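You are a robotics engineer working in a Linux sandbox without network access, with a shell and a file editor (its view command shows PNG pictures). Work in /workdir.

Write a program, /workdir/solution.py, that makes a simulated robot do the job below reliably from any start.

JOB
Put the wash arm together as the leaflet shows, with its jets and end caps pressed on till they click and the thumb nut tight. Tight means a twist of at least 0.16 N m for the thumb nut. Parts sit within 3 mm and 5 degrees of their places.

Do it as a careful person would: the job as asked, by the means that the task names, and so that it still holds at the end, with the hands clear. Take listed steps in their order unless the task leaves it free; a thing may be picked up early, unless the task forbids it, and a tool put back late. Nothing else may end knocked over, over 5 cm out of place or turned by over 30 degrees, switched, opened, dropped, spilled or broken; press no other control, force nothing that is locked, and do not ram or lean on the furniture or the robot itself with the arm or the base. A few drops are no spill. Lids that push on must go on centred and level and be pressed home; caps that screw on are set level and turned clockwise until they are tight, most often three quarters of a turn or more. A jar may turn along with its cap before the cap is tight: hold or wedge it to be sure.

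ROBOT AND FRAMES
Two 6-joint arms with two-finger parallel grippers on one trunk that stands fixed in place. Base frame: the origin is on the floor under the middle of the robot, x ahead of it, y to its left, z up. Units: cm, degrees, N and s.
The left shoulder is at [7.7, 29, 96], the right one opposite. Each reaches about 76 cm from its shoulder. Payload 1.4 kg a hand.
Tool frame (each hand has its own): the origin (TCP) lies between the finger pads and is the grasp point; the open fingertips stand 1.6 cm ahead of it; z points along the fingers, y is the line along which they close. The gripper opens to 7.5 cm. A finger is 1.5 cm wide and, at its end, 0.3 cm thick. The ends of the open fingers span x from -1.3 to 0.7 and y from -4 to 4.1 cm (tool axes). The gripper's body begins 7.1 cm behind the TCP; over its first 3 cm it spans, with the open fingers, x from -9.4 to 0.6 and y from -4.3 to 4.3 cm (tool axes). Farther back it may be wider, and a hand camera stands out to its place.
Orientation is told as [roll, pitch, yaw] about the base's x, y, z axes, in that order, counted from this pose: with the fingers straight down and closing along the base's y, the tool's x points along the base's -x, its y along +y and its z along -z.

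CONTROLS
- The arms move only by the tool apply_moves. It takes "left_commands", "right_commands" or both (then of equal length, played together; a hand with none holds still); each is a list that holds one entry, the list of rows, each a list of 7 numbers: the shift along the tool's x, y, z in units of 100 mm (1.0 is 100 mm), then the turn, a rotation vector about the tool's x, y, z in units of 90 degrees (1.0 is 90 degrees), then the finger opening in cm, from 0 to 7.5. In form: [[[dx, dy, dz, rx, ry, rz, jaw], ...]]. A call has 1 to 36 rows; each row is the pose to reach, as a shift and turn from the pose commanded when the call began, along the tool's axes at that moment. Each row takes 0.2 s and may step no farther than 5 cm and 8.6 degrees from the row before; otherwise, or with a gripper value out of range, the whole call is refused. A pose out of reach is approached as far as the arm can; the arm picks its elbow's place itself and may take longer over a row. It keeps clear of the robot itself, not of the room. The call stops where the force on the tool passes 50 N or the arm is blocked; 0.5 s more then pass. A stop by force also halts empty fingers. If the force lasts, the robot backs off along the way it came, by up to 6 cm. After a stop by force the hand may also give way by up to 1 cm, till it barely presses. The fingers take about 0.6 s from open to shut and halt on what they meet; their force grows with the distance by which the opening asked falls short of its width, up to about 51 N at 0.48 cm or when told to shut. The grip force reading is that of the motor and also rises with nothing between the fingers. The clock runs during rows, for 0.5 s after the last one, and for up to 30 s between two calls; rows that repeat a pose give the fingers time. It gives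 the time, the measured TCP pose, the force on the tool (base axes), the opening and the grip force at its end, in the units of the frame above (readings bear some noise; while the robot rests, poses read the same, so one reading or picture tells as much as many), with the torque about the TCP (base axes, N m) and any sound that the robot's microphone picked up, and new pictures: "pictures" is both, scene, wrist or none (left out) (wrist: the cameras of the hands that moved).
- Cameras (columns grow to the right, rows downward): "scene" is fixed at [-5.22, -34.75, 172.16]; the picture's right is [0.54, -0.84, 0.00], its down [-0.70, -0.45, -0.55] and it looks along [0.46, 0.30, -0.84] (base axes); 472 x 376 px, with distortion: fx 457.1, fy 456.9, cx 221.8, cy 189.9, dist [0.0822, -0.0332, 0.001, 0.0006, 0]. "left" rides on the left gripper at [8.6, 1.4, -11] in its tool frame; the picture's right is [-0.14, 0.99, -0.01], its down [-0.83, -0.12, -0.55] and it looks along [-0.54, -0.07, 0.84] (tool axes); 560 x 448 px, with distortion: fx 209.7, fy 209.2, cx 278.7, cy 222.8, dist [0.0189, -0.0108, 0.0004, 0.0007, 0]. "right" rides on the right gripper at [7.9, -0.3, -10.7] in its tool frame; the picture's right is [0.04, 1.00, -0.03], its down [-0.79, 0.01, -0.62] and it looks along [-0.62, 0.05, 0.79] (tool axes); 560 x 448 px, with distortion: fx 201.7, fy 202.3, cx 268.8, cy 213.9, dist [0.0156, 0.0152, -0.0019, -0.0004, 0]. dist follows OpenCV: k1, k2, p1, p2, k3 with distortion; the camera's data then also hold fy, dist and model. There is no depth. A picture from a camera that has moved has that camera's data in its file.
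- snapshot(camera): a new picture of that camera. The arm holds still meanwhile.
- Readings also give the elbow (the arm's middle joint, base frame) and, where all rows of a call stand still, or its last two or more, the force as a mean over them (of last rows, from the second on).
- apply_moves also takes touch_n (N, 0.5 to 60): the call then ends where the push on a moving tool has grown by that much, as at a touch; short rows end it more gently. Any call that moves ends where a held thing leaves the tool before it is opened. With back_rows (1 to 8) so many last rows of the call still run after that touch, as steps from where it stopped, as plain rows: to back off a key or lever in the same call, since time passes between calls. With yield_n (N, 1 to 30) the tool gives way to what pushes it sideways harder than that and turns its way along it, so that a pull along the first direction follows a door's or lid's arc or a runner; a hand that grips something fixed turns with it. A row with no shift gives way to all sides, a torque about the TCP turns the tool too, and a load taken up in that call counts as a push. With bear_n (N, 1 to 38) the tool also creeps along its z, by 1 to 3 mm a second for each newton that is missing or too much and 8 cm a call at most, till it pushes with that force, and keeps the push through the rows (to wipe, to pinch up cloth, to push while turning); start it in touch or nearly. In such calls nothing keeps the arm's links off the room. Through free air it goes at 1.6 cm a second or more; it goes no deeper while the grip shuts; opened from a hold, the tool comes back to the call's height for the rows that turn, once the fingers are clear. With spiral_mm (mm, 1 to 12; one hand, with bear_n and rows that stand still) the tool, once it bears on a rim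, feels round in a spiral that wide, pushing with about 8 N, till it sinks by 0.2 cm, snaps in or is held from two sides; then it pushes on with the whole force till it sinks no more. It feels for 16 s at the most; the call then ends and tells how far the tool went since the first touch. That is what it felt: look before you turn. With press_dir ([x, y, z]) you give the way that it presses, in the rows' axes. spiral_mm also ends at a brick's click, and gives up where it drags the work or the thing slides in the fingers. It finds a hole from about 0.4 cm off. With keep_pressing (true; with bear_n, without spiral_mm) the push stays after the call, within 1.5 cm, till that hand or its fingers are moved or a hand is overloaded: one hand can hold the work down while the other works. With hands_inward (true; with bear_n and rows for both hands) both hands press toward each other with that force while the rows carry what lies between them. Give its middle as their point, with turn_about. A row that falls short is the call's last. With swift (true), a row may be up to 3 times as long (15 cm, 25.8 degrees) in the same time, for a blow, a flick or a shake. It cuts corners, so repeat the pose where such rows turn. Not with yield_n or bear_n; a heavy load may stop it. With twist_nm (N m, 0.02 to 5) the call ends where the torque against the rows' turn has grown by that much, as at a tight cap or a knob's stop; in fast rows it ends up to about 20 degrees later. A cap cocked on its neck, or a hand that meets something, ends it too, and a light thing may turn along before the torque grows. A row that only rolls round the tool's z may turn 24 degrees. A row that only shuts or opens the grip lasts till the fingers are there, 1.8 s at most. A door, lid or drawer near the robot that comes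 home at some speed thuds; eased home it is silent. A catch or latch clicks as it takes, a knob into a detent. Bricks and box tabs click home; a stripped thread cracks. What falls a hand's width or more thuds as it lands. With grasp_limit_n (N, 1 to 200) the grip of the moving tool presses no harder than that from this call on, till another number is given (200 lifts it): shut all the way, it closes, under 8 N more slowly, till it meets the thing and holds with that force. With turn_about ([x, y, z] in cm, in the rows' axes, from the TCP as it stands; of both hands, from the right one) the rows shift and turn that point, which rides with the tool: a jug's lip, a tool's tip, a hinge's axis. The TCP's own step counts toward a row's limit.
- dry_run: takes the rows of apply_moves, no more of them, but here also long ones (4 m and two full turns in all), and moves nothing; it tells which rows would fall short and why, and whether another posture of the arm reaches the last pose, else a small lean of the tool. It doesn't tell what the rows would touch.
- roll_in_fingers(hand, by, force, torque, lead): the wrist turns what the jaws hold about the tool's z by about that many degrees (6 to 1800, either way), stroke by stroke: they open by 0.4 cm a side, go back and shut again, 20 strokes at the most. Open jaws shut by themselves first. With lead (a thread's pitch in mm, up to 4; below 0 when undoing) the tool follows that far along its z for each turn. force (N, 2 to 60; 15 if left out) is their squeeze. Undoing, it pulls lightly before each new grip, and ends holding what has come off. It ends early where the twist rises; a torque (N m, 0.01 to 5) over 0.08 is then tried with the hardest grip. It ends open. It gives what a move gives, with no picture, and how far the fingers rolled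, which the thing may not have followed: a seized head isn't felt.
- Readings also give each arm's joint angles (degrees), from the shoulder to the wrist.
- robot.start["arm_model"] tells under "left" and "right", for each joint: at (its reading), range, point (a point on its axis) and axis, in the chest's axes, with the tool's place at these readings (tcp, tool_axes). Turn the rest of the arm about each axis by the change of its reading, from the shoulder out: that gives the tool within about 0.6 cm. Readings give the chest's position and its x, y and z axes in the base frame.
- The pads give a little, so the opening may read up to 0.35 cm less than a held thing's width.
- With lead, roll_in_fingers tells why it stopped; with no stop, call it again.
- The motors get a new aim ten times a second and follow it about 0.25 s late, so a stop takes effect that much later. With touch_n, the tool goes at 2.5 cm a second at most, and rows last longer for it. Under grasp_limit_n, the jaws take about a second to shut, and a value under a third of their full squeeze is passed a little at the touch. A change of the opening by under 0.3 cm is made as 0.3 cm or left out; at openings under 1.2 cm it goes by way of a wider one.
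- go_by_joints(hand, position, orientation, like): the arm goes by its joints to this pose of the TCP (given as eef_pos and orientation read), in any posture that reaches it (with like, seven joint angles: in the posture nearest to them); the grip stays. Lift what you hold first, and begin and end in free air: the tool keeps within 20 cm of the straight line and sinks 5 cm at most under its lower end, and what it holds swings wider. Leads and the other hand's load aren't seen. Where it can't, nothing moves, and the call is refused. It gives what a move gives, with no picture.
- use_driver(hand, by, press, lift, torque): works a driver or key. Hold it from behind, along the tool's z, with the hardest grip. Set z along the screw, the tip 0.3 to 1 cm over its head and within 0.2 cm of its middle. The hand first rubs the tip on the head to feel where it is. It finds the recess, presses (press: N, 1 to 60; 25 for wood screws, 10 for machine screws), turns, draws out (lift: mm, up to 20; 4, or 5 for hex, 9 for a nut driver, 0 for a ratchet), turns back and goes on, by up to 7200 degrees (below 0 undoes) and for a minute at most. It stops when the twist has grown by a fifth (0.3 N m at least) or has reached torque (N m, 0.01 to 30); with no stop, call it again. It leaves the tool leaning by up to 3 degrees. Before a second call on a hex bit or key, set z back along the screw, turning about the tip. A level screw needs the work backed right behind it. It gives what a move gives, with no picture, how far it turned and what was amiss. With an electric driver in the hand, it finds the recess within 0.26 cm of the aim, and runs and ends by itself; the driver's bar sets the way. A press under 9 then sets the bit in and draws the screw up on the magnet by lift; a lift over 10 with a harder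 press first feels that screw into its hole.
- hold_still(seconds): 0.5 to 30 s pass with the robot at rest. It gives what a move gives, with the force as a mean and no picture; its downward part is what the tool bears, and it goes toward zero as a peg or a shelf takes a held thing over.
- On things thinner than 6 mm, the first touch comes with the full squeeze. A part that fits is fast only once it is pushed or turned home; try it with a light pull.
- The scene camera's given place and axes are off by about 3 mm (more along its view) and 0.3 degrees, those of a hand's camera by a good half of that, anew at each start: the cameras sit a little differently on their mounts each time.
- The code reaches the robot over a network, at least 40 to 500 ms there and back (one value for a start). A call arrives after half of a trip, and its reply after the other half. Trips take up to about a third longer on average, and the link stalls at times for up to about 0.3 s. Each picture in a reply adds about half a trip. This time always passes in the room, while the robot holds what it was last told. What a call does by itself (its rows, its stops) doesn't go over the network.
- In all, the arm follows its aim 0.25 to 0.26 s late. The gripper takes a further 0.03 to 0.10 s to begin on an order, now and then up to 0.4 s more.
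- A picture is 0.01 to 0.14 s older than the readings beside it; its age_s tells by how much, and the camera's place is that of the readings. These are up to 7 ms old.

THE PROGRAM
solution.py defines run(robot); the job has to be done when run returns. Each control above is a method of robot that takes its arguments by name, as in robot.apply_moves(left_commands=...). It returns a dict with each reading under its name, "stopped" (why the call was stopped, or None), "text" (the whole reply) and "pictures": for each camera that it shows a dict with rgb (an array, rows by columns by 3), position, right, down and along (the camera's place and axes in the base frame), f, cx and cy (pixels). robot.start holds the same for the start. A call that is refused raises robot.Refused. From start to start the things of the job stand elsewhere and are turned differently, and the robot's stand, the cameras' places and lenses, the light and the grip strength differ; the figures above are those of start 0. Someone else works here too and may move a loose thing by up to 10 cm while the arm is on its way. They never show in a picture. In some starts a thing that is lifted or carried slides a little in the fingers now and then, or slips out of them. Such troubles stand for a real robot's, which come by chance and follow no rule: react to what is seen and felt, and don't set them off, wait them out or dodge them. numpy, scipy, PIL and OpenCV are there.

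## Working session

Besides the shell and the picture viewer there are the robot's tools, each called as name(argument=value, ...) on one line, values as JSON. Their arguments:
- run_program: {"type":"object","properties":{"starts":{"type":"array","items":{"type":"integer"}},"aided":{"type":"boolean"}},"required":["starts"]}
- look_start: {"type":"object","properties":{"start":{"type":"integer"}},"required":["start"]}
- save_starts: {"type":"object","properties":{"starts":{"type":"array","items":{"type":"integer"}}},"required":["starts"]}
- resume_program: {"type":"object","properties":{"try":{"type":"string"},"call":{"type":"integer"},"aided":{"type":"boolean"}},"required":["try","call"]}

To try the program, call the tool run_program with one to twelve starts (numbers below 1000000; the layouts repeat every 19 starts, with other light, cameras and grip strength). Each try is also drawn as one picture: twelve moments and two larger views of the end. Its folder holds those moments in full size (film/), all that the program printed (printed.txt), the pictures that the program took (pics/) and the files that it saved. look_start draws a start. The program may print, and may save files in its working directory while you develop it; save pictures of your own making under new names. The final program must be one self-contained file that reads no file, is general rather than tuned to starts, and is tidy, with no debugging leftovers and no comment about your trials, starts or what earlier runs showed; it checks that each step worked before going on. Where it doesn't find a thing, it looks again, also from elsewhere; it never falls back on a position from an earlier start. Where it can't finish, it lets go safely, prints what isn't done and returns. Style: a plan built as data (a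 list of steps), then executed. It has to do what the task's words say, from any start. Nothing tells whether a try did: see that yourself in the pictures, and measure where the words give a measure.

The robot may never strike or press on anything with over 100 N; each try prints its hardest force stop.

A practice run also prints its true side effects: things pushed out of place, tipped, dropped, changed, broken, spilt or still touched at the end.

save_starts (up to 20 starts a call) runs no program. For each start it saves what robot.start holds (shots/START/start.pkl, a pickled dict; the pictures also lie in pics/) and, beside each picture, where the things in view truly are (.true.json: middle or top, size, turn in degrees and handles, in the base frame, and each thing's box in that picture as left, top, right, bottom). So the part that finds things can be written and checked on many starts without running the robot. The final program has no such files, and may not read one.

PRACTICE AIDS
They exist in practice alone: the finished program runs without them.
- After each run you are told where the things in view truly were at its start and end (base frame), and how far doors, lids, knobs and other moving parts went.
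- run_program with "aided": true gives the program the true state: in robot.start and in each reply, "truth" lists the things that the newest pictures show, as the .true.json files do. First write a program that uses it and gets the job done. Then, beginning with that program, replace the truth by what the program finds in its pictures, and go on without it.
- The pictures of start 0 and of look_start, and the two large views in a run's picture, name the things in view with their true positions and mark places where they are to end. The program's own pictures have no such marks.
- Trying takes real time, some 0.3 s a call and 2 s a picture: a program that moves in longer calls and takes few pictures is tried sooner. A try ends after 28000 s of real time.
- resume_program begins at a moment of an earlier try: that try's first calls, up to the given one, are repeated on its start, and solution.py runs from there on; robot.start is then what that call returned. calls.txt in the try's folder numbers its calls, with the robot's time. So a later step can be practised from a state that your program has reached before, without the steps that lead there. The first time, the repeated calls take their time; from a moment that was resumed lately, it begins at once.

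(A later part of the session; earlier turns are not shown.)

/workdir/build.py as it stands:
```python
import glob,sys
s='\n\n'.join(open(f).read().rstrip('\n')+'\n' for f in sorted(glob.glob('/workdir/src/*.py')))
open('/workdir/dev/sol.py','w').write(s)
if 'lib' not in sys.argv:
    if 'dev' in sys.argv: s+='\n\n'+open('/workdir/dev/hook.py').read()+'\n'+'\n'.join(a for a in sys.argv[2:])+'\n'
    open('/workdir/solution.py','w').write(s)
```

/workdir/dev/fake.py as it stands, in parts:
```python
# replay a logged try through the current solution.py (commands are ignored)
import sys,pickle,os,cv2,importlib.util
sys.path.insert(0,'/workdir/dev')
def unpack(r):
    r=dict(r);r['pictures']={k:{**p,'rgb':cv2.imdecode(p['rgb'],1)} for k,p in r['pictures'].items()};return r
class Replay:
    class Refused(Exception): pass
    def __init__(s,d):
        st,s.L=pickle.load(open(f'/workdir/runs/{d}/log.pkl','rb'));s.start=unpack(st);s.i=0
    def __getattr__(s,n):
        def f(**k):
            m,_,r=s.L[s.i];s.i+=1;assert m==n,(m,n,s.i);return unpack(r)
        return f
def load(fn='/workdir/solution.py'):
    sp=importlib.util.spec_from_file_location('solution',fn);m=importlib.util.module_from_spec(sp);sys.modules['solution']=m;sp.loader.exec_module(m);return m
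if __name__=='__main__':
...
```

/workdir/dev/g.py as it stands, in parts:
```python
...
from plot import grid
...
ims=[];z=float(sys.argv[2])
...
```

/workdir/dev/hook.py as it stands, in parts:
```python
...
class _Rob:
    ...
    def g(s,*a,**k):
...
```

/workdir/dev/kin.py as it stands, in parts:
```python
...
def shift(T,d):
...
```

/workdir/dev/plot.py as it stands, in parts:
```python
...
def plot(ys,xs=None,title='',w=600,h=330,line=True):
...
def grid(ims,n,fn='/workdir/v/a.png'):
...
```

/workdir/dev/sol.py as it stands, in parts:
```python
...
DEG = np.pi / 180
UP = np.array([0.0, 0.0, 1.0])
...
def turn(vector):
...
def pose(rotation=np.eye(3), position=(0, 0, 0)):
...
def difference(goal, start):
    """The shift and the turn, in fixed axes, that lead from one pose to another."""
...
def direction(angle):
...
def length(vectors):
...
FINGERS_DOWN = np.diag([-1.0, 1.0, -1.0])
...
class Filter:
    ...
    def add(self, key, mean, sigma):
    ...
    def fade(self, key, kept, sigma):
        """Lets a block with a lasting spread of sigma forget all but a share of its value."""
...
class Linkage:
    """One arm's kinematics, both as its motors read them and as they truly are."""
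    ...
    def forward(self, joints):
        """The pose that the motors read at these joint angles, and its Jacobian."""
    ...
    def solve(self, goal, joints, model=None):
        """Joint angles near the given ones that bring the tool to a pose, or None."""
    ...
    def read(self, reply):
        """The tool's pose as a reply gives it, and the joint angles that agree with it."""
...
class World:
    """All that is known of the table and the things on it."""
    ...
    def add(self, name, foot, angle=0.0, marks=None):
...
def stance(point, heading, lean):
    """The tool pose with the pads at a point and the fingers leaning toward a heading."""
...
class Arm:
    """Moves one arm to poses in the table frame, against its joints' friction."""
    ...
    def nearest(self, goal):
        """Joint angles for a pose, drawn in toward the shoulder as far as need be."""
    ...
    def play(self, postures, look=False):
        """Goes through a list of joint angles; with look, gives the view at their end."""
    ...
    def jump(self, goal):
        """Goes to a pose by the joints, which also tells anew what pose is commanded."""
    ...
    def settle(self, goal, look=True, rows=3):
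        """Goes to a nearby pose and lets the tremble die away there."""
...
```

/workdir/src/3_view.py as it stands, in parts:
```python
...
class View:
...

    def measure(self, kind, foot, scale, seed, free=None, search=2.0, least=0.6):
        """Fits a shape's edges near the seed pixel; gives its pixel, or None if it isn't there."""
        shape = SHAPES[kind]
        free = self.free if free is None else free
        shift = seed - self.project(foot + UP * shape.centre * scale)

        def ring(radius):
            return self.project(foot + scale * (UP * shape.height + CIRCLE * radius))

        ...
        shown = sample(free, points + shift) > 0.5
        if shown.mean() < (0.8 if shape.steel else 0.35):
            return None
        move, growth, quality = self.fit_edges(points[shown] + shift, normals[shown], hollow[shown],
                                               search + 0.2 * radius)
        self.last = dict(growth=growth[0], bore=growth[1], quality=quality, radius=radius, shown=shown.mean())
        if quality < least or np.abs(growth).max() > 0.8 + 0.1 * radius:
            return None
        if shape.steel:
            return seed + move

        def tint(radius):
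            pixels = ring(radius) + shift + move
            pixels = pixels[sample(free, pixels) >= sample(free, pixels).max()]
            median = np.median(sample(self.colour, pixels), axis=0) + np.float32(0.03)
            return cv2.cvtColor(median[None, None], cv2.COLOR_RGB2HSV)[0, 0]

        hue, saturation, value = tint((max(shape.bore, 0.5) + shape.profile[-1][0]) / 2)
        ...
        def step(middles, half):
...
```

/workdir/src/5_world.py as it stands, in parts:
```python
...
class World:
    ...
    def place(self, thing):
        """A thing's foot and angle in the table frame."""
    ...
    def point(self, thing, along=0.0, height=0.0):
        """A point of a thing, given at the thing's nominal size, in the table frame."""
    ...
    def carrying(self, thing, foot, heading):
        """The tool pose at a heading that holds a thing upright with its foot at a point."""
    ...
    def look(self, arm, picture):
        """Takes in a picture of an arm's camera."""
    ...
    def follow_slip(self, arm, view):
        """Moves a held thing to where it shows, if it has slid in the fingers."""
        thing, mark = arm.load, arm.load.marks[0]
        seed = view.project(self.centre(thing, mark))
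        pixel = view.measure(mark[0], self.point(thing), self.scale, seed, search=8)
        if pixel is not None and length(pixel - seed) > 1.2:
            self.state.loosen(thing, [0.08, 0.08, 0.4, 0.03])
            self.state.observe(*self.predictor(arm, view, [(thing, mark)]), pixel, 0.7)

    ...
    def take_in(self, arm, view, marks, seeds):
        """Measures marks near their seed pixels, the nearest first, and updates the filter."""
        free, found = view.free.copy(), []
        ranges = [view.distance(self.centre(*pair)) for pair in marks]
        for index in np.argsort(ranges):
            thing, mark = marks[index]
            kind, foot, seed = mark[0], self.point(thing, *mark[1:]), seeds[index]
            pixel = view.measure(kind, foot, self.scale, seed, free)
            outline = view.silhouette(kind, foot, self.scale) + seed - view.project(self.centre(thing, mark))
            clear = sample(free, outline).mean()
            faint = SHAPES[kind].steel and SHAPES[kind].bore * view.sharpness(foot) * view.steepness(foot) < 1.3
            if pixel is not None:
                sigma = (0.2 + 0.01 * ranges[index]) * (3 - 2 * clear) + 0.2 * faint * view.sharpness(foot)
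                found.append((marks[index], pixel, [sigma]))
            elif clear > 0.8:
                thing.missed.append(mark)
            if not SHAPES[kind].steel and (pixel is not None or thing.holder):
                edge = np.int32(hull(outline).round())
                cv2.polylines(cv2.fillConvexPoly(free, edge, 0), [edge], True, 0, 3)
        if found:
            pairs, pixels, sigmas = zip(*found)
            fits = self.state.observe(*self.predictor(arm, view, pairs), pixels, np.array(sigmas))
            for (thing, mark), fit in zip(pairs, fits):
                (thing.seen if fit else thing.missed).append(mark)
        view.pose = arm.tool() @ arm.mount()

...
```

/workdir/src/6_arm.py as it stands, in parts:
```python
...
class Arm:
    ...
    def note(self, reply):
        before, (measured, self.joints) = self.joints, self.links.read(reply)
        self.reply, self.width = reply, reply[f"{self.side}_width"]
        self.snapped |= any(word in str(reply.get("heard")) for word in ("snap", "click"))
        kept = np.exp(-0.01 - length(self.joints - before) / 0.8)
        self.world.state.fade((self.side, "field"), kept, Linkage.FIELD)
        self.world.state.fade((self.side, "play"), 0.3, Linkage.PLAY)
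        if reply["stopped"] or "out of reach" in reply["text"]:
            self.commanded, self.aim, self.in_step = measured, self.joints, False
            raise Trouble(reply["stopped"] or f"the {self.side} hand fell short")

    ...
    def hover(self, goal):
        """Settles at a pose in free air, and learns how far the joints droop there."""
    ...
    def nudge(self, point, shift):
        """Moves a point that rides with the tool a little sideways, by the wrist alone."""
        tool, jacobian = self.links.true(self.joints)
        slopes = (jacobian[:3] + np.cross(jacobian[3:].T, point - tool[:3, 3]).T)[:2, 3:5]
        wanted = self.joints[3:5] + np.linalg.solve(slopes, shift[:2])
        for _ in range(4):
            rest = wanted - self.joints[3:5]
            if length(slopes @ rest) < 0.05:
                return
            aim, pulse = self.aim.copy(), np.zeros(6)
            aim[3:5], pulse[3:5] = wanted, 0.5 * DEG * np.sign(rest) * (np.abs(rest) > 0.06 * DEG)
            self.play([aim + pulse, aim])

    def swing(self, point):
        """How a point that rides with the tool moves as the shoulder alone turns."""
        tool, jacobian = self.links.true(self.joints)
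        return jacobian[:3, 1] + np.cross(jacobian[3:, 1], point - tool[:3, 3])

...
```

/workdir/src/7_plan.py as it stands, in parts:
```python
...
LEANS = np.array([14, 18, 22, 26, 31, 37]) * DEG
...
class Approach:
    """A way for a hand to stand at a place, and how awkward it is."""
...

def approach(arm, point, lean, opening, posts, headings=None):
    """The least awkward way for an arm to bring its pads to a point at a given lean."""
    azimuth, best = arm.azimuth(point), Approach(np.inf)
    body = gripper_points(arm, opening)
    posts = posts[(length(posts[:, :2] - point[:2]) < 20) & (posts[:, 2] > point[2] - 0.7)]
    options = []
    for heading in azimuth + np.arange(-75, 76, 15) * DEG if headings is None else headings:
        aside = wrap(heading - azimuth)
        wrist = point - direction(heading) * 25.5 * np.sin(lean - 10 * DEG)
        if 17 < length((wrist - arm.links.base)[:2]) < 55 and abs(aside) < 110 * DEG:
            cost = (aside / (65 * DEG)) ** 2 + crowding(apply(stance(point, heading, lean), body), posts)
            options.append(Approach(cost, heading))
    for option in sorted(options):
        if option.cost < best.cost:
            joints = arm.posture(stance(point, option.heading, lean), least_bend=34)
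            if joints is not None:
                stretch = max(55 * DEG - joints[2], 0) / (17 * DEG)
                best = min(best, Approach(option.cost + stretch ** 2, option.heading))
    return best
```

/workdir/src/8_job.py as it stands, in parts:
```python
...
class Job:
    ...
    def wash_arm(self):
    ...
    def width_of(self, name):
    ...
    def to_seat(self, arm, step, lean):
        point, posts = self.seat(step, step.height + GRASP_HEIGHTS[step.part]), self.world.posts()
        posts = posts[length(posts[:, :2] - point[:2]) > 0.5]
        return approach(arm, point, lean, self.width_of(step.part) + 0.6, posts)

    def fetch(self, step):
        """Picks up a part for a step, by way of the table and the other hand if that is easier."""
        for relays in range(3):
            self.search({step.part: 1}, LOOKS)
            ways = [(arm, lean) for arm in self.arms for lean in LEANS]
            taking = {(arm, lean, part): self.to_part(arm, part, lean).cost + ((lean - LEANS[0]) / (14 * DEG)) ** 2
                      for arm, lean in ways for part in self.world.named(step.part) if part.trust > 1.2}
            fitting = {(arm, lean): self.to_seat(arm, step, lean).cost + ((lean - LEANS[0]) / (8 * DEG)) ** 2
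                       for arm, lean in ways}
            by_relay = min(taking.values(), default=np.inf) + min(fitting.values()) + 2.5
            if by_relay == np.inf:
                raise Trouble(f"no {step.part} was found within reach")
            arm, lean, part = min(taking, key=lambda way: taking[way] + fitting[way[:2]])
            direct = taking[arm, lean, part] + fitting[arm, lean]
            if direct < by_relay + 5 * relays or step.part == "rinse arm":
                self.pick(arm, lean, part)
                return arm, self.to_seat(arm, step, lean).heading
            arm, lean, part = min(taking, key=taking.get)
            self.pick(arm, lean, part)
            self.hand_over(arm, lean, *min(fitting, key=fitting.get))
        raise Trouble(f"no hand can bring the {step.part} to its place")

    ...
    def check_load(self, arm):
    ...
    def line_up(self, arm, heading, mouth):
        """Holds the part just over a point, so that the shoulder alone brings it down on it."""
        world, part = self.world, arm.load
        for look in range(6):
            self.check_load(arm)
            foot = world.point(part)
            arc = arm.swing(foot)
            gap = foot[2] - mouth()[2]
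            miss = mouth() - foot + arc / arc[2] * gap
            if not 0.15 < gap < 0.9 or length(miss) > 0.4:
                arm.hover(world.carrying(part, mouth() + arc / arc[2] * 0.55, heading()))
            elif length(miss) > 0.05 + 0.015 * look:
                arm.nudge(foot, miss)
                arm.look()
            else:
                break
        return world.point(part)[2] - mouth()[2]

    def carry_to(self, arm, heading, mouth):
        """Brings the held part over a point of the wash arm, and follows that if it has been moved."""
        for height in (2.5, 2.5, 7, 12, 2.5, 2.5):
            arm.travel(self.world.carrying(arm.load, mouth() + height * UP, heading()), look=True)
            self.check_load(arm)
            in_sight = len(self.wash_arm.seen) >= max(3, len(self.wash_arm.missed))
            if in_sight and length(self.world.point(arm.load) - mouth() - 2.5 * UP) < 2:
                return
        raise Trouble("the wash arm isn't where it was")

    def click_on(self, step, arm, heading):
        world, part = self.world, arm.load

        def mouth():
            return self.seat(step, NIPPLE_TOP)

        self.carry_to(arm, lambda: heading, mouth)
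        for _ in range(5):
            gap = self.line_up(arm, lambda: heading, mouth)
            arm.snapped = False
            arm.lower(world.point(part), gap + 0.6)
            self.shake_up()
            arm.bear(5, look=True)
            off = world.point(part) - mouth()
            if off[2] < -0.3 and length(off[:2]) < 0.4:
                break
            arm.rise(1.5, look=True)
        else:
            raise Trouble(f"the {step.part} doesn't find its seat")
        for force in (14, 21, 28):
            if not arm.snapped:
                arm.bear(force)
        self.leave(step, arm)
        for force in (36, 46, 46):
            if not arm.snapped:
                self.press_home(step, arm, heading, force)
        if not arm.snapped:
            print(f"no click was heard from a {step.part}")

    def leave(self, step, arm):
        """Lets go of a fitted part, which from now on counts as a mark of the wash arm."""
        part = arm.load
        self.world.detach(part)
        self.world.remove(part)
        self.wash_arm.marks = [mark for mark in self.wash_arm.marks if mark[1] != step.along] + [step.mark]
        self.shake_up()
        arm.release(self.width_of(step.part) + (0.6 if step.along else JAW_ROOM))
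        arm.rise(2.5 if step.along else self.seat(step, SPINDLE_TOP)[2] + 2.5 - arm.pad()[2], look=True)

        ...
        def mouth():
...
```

View /workdir/v/a.png

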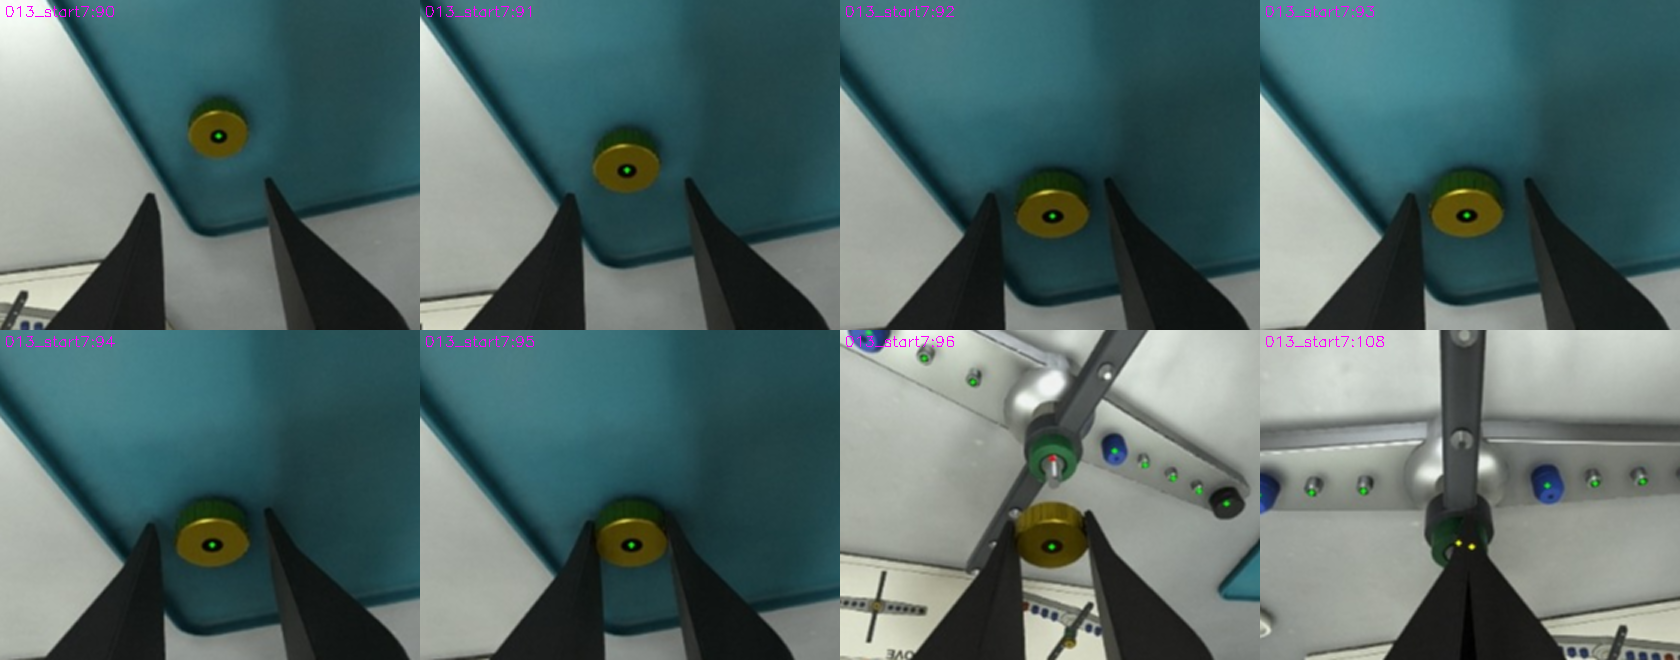

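```bash
cd /workdir/dev && cat > d2.py <<'E'
from fake import *
from sol import *
from plot import *
np.set_printoptions(suppress=True,linewidth=200,precision=2)
def track(d):
    R=Replay(d);W=World(R.start);A={s:Arm(R,s,W) for s in('left','right')};C={s:A[s].commanded for s in A};out=[];ok=set()
    for i,(n,k,r) in enumerate(R.L,1):
        if n=='go_by_joints': s=k['hand'];C[s]=pose(Rotation.from_euler('xyz',k['orientation'],degrees=True).as_matrix()@FINGERS_DOWN,k['position']);ok.add(s);continue
        elif n=='apply_moves':
            s='left' if 'left_commands' in k else 'right';rows=np.array(k[s+'_commands'][0]);P=[C[s]@pose(turn(row[3:6]*90*DEG),row[:3]*10) for row in rows];C[s]=P[-1]
        else: continue
        if s not in ok: continue
        L=A[s].links;T,q=L.read(r);qc=L.solve(C[s],q,L.forward);J=L.forward(q)[1]
        if qc is None: continue
        tau=J[:3].T@r[s+'_force']/100+J[3:].T@r[s+'_moment']
        out.append(dict(i=i,s=s,n=len(rows),q=q,qc=qc,tau=tau,F=np.array(r[s+'_force']),e=difference(T,C[s]),J=J,P=P,L=L))
    return out
if __name__=='__main__':
    O=[o for o in track(sys.argv[1]) if abs(o['F'][2])<6]
    ims=[]
    for j in range(6):
        G=[[o for o in O if f(o['n'])] for f in(lambda n:n==14,lambda n:n==2,lambda n:n not in(2,14))]
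        ims.append(plot([[o['tau'][j]/Arm.STIFFNESS[j]/DEG for o in g] for g in G],[[(o['q']-o['qc'])[j]/DEG for o in g] for g in G],f'j{j} tau/K vs q-cmd (blue settle, green nudge)',line=False,w=500,h=300))
    grid(ims,3)
    E=np.array([o['e'] for o in O if o['n']==14]);print(E[:,:3].std(0),E[:,3:].std(0)/DEG)
E
python3 d2.py 011_start7
```

```text
[0.08 0.07 0.16] [0.2  0.27 0.16]
```

View /workdir/v/a.png

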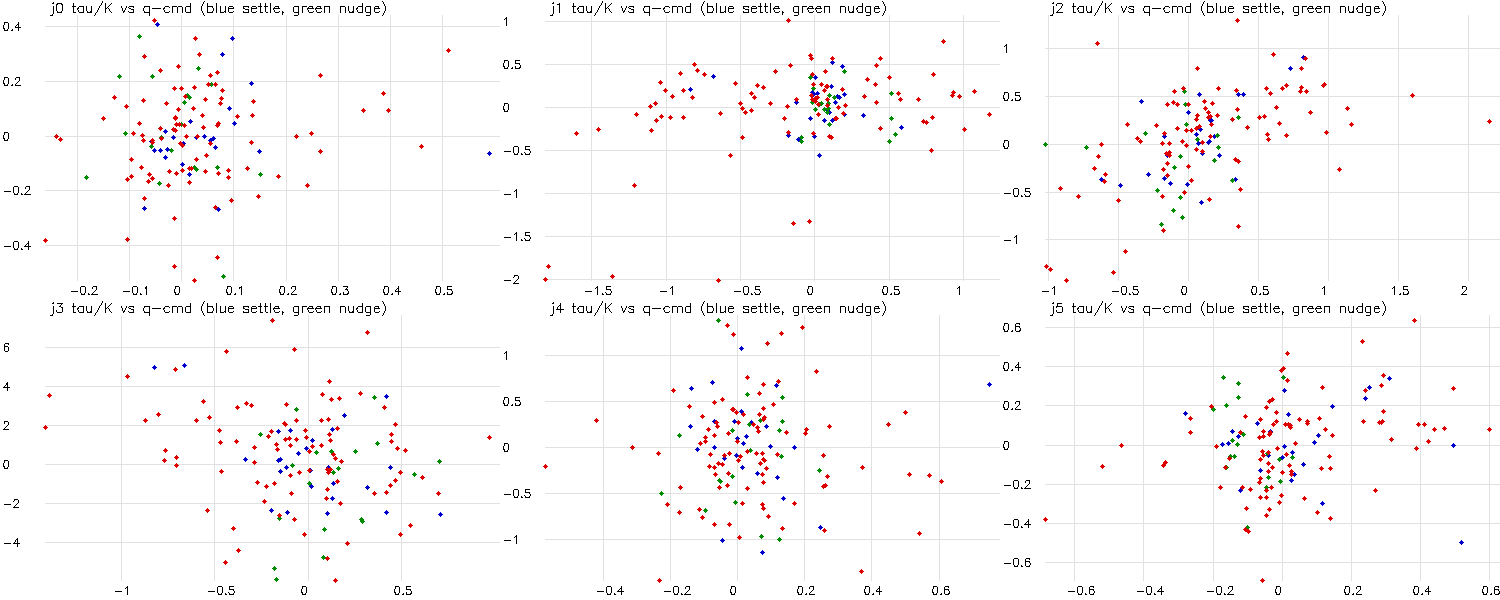

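```bash
cd /workdir && cat > dev/x_j.py <<'E'
def _run(robot):
    W=World(robot.start);W.state.mean[0]=74;A=Arm(robot,'left',W);B=Arm(robot,'right',W)
    B.jump(stance(B.links.base+22*direction(0)+22*UP,0,0));A.jump(stance(A.links.base+30*direction(-.6)+22*UP,-.6,0))
    def show(t,E): E=np.array(E)/DEG;print(t);[print('    j%d'%j,E[:,j]) for j in(1,2,3)]
    for r,lean in((52,14),(52,24),(44,14)):
        G=stance(A.links.base+r*direction(-.6)+14*UP,-.6,lean*DEG);A.play([A.nearest(G)]);A.settle(G,False);q0=A.aim.copy();print('=====',r,lean,q0/DEG)
        E=[]
        for k in range(8): A.play([q0]*2);E.append(A.joints-q0)
        show('still',E);E=[]
        for k in range(16): A.play([q0+np.eye(6)[3]*.5*DEG*(-1)**(k//4),q0]);E.append(A.joints-q0)
        show('pulse',E);E=[]
        for k in range(16): A.play([q0+np.eye(6)[3]*.25*DEG*(4-abs(k-3) if k<12 else k-15)]);E.append(A.joints-q0)
        show('ramp3 .25',E);E=[]
        for k in range(8): A.settle(G,False);E.append(A.joints-q0)
        show('settle',E)
E
python3 build.py dev "$(cat dev/x_j.py)"
```

```text
(no output)
```

run_program(starts=[7], aided=true)

```text
start 7: the program ran to its end; ended at 221 s after 152 calls; force stops 0; side effects: none; picture: runs/014_start7/film.png
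truly, at the start (base frame, cm): wash arm middle [46.5, -2.1, 77.6], turned -107.0 degrees; bearing sleeve middle [39.5, -26.6, 74.7], turned 76.0 degrees; rinse arm middle [47.8, 33.2, 74.7], turned 89.0 degrees; thrust ring middle [39.1, 27.3, 74.3], turned -51.0 degrees; wash jet middle [35.9, -27.8, 74.6], turned 159.0 degrees; wash jet middle [35.5, -38.1, 74.6], turned -159.0 degrees; wash jet middle [40.5, -31.1, 74.6], turned -67.0 degrees; wash jet middle [45.5, -25.6, 74.6], turned 7.0 degrees; wash jet middle [45.8, -34.2, 74.6], turned 170.0 degrees; wash jet middle [47.7, -38.5, 74.6], turned -73.0 degrees; wide jet middle [36.1, -33.1, 74.6], turned -20.0 degrees; wide jet middle [51.9, -36.0, 74.6], turned -102.0 degrees; end cap middle [46.1, 23.9, 74.5], turned 14.0 degrees; end cap middle [51.0, -32.3, 74.5], turned -26.0 degrees; thumb nut middle [57.1, 25.0, 74.6], turned 0.0 degrees; jet tray middle [44.2, -31.8, 74.0], turned -91.0 degrees
truly, at the end (base frame, cm): wash arm middle [46.5, -2.1, 77.6], turned -107.0 degrees; bearing sleeve middle [39.5, -26.6, 74.7], turned 76.0 degrees; rinse arm middle [47.8, 33.2, 74.7], turned 89.0 degrees; thrust ring middle [39.1, 27.3, 74.3], turned -51.0 degrees; wash jet middle [35.9, -27.8, 74.6], turned 159.0 degrees; wash jet middle [35.5, -38.1, 74.6], turned -159.0 degrees; wash jet middle [40.5, -31.1, 74.6], turned -67.0 degrees; wash jet middle [45.5, -25.6, 74.6], turned 7.0 degrees; wash jet middle [45.8, -34.2, 74.6], turned 170.0 degrees; wash jet middle [47.7, -38.5, 74.6], turned -73.0 degrees; wide jet middle [36.1, -33.1, 74.6], turned -20.0 degrees; wide jet middle [51.9, -36.0, 74.6], turned -102.0 degrees; end cap middle [46.1, 23.9, 74.5], turned 14.0 degrees; end cap middle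 [51.0, -32.3, 74.5], turned -26.0 degrees; thumb nut middle [57.1, 25.0, 74.6], turned 0.0 degrees; rinse arm tray middle [50.0, 30.3, 74.0], turned -87.0 degrees
26 -0.17 -0.19 -0.12  0.04 -0.02 -0.01 -0.01 -0.23 -0.1  -0.24 -0.23 -0.14 -0.15 -0.24]
    j2 [ 0.5   0.62 -0.29  0.2   0.18 -1.21 -0.23 -0.21 -0.41  0.66 -1.11  0.56  0.56  0.27  0.27  0.57]
    j3 [ 0.   -0.06  1.04  0.81  0.83  1.38  0.32  0.22  0.32 -0.61  0.02 -1.31 -1.21 -0.39 -0.39 -0.5 ]
settle
    j1 [ 0.21  0.12  0.42 -0.03 -0.28 -0.18  0.38  0.26]
    j2 [ 0.18 -0.3   0.01 -0.02  0.31 -0.11 -1.33  0.86]
    j3 [-0.1   0.33  0.04  0.04 -0.06  0.1   0.91 -0.5 ]
===== 52 24 [34.38 44.88 63.23 47.89 90.    0.  ]
still
    j1 [0.33 0.33 0.33 0.33 0.33 0.33 0.33 0.33]
    j2 [-0.04 -0.04 -0.04 -0.04 -0.04 -0.04 -0.04 -0.04]
    j3 [0.09 0.09 0.09 0.09 0.09 0.09 0.09 0.09]
pulse
    j1 [0.25 0.24 0.26 0.3  0.32 0.32 0.28 0.3  0.23 0.31 0.35 0.28 0.31 0.27 0.34 0.31]
    j2 [ 0.    0.06 -0.23 -0.24 -0.24 -0.24  0.04  0.08  0.13  0.09  0.07 -0.12 -0.13 -0.04 -0.1   0.06]
    j3 [ 0.23 -0.01  0.28  0.31  0.1  -0.   -0.21 -0.08  0.05  0.22  0.18  0.    0.01  0.14  0.13 -0.19]
ramp3 .25
    j1 [0.32 0.32 0.27 0.27 0.36 0.32 0.36 0.29 0.23 0.31 0.33 0.3  0.33 0.29 0.29 0.33]
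    j2 [ 0.05  0.05  0.07  0.08 -0.01  0.07  0.02  0.06  0.08 -0.   -0.03 -0.06  0.16  0.15  0.15  0.36]
    j3 [ 0.09  0.1   0.07  0.67  0.89  0.71  0.73  0.02 -0.17 -0.15 -0.2  -0.72 -0.91 -0.82 -0.82 -0.41]
settle
    j1 [ 0.21 -0.28 -0.06  0.18 -0.1   0.1   0.14  0.04]
    j2 [ 0.49  0.29  0.28 -0.02  0.55 -0.21  0.08  0.58]
    j3 [-0.18  0.21  0.1   0.14 -0.12  0.23  0.1  -0.31]
===== 44 14 [34.38 35.37 77.58 53.05 90.    0.  ]
still
    j1 [0.12 0.12 0.12 0.12 0.12 0.12 0.12 0.12]
    j2 [0.37 0.37 0.37 0.37 0.37 0.37 0.37 0.37]
    j3 [0.02 0.02 0.02 0.02 0.02 0.02 0.02 0.02]
pulse
    j1 [0.11 0.14 0.12 0.12 0.12 0.08 0.13 0.07 0.13 0.14 0.11 0.12 0.13 0.12 0.12 0.06]
    j2 [0.28 0.23 0.21 0.21 0.21 0.23 0.2  0.18 0.19 0.2  0.21 0.11 0.09 0.11 0.1  0.1 ]
    j3 [ 0.03  0.08  0.16  0.16 -0.04 -0.04 -0.05 -0.05  0.02  0.04  0.06 -0.14 -0.09 -0.14 -0.08 -0.07]
ramp3 .25
    j1 [0.13 0.13 0.14 0.05 0.11 0.12 0.12 0.11 0.14 0.11 0.09 0.05 0.1  0.11 0.11 0.14]
    j2 [ 0.04  0.12  0.01  0.12 -0.11 -0.19 -0.18 -0.2  -0.18  0.01  0.08  0.04  0.02  0.05  0.02  0.01]
    j3 [-0.04  0.36  0.45  0.84  1.13  0.66  0.66  0.06  0.05 -0.63 -0.66 -1.06 -1.02 -0.88 -0.83 -0.26]
settle
    j1 [-0.05  0.06  0.32 -0.38 -0.21 -0.07  0.12  0.11]
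    j2 [ 0.19  0.52  0.11  0.31  0.41 -0.06 -0.09  0.41]
    j3 [ 0.24 -0.17 -0.24  0.06 -0.12  0.26  0.06 -0.13]
END calls 152 pics 0 t 221 real 113 cpu 1
```

```bash
cd /workdir && head -36 runs/014_start7/printed.txt
```

```text
===== 52 14 [34.38 58.61 36.61 70.78 90.    0.  ]
still
    j1 [0.16 0.16 0.16 0.16 0.16 0.16 0.16 0.16]
    j2 [-1.22 -1.22 -1.22 -1.22 -1.22 -1.22 -1.22 -1.22]
    j3 [0.85 0.85 0.85 0.85 0.85 0.85 0.85 0.85]
pulse
    j1 [ 0.09  0.17  0.17  0.2   0.11  0.19  0.07  0.17  0.16 -0.05  0.    0.01 -0.   -0.   -0.24 -0.28]
    j2 [ 0.07 -0.54 -0.42 -0.91 -0.61  0.39  0.55 -0.62 -0.15  0.88  0.19  0.18  0.8   0.49  1.78  0.59]
    j3 [ 0.31  0.49  0.53  0.62  0.21 -0.08 -0.42  0.43 -0.   -0.25 -0.09  0.   -0.58 -0.39 -1.06 -0.6 ]
ramp3 .25
    j1 [-0.17 -0.26 -0.17 -0.19 -0.12  0.04 -0.02 -0.01 -0.01 -0.23 -0.1  -0.24 -0.23 -0.14 -0.15 -0.24]
    j2 [ 0.5   0.62 -0.29  0.2   0.18 -1.21 -0.23 -0.21 -0.41  0.66 -1.11  0.56  0.56  0.27  0.27  0.57]
    j3 [ 0.   -0.06  1.04  0.81  0.83  1.38  0.32  0.22  0.32 -0.61  0.02 -1.31 -1.21 -0.39 -0.39 -0.5 ]
settle
    j1 [ 0.21  0.12  0.42 -0.03 -0.28 -0.18  0.38  0.26]
    j2 [ 0.18 -0.3   0.01 -0.02  0.31 -0.11 -1.33  0.86]
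    j3 [-0.1   0.33  0.04  0.04 -0.06  0.1   0.91 -0.5 ]
===== 52 24 [34.38 44.88 63.23 47.89 90.    0.  ]
still
    j1 [0.33 0.33 0.33 0.33 0.33 0.33 0.33 0.33]
    j2 [-0.04 -0.04 -0.04 -0.04 -0.04 -0.04 -0.04 -0.04]
    j3 [0.09 0.09 0.09 0.09 0.09 0.09 0.09 0.09]
pulse
    j1 [0.25 0.24 0.26 0.3  0.32 0.32 0.28 0.3  0.23 0.31 0.35 0.28 0.31 0.27 0.34 0.31]
    j2 [ 0.    0.06 -0.23 -0.24 -0.24 -0.24  0.04  0.08  0.13  0.09  0.07 -0.12 -0.13 -0.04 -0.1   0.06]
    j3 [ 0.23 -0.01  0.28  0.31  0.1  -0.   -0.21 -0.08  0.05  0.22  0.18  0.    0.01  0.14  0.13 -0.19]
ramp3 .25
    j1 [0.32 0.32 0.27 0.27 0.36 0.32 0.36 0.29 0.23 0.31 0.33 0.3  0.33 0.29 0.29 0.33]
    j2 [ 0.05  0.05  0.07  0.08 -0.01  0.07  0.02  0.06  0.08 -0.   -0.03 -0.06  0.16  0.15  0.15  0.36]
    j3 [ 0.09  0.1   0.07  0.67  0.89  0.71  0.73  0.02 -0.17 -0.15 -0.2  -0.72 -0.91 -0.82 -0.82 -0.41]
settle
    j1 [ 0.21 -0.28 -0.06  0.18 -0.1   0.1   0.14  0.04]
    j2 [ 0.49  0.29  0.28 -0.02  0.55 -0.21  0.08  0.58]
    j3 [-0.18  0.21  0.1   0.14 -0.12  0.23  0.1  -0.31]
===== 44 14 [34.38 35.37 77.58 53.05 90.    0.  ]
still
```

```bash
cd /workdir
python3 - <<'E'
s=open('/workdir/src/6_arm.py').read()
a=s.index("        wanted = self.joints[3:5]");b=s.index("    def swing(")
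s=s[:a]+'''        change = np.linalg.solve(slopes, shift[:2])
        aim, pulse = self.aim.copy(), np.zeros(6)
        aim[3:5], pulse[3:5] = self.joints[3:5] + change, np.clip(2 * change, -0.4 * DEG, 0.4 * DEG)
        self.play([aim + pulse, aim])

'''+s[b:]
s=s.replace('''        self.world.state.fade((self.side, "play"), 0.3, Linkage.PLAY)''','''        self.world.state.fade((self.side, "play"), 0.995 * np.exp(-abs(self.joints - before)[0] / 0.02), Linkage.PLAY)''')
open('/workdir/src/6_arm.py','w').write(s)

s=open('/workdir/src/7_plan.py').read()
s=s.replace("posts, headings=None):","posts, headings=None, facing=None):")
s=s.replace("            options.append(Approach(cost, heading))","            cost += 0 if facing is None else 2.5 * np.sin(heading - facing) ** 4\n            options.append(Approach(cost, heading))")
s=s.replace("max(55 * DEG - joints[2], 0) / (17 * DEG)","max(60 * DEG - joints[2], 0) / (16 * DEG)")
open('/workdir/src/7_plan.py','w').write(s)

s=open('/workdir/src/3_view.py').read()
s=s.replace("search=2.0, least=0.6):","search=2.0, least=0.6, sure=False):").replace("        if shape.steel:\n            return seed + move","        if shape.steel or sure:\n            return seed + move")
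open('/workdir/src/3_view.py','w').write(s)
s=open('/workdir/src/5_world.py').read()
s=s.replace("seed, search=8)","seed, search=8, sure=True)").replace("self.scale, seed, free)","self.scale, seed, free, sure=thing is arm.load)")
open('/workdir/src/5_world.py','w').write(s)

s=open('/workdir/src/8_job.py').read()
s=s.replace("self.width_of(step.part) + 0.6, posts)","self.width_of(step.part) + 0.6, posts,\n                        facing=self.world.place(self.wash_arm)[3] - np.pi / 2)")
s=s.replace("((lean - LEANS[0]) / (8 * DEG)) ** 2","((lean - LEANS[0]) / (9 * DEG)) ** 2 * bool(step.along)")
a=s.index("        for look in range(6):");b=s.index("        return world.point(part)[2] - mouth()[2]")
s=s[:a]+'''        looked = True
        for tries in range(20):
            self.check_load(arm)
            foot = world.point(part)
            arc = arm.swing(foot)
            gap = foot[2] - mouth()[2]
            miss = mouth() - foot + arc / arc[2] * gap
            if not 0.2 < gap < 0.9 or length(miss) > 0.5:
                looked = arm.hover(world.carrying(part, mouth() + arc / arc[2] * 0.55, heading()))
            elif length(miss) > 0.05 + 0.005 * tries:
                looked = arm.nudge(foot, miss)
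            elif looked:
                break
            else:
                looked = arm.look()
'''+s[b:]
s=s.replace("if off[2] < -0.3 and","if off[2] < -0.17 and")
s=s.replace("        self.wash_arm.marks = [mark for","        if step.along:\n            self.wash_arm.marks = [mark for")
s=s.replace("len(self.wash_arm.seen) >= max(3, len(self.wash_arm.missed))","len(self.wash_arm.seen) >= 2")
open('/workdir/src/8_job.py','w').write(s)
E
cat > dev/x_nonut.py <<'E'
def _do(s,step,f=_do):
    if step.part!='thumb nut': f(s,step)
E
python3 build.py dev "$(cat dev/x_nonut.py)"
```

```text
(no output)
```

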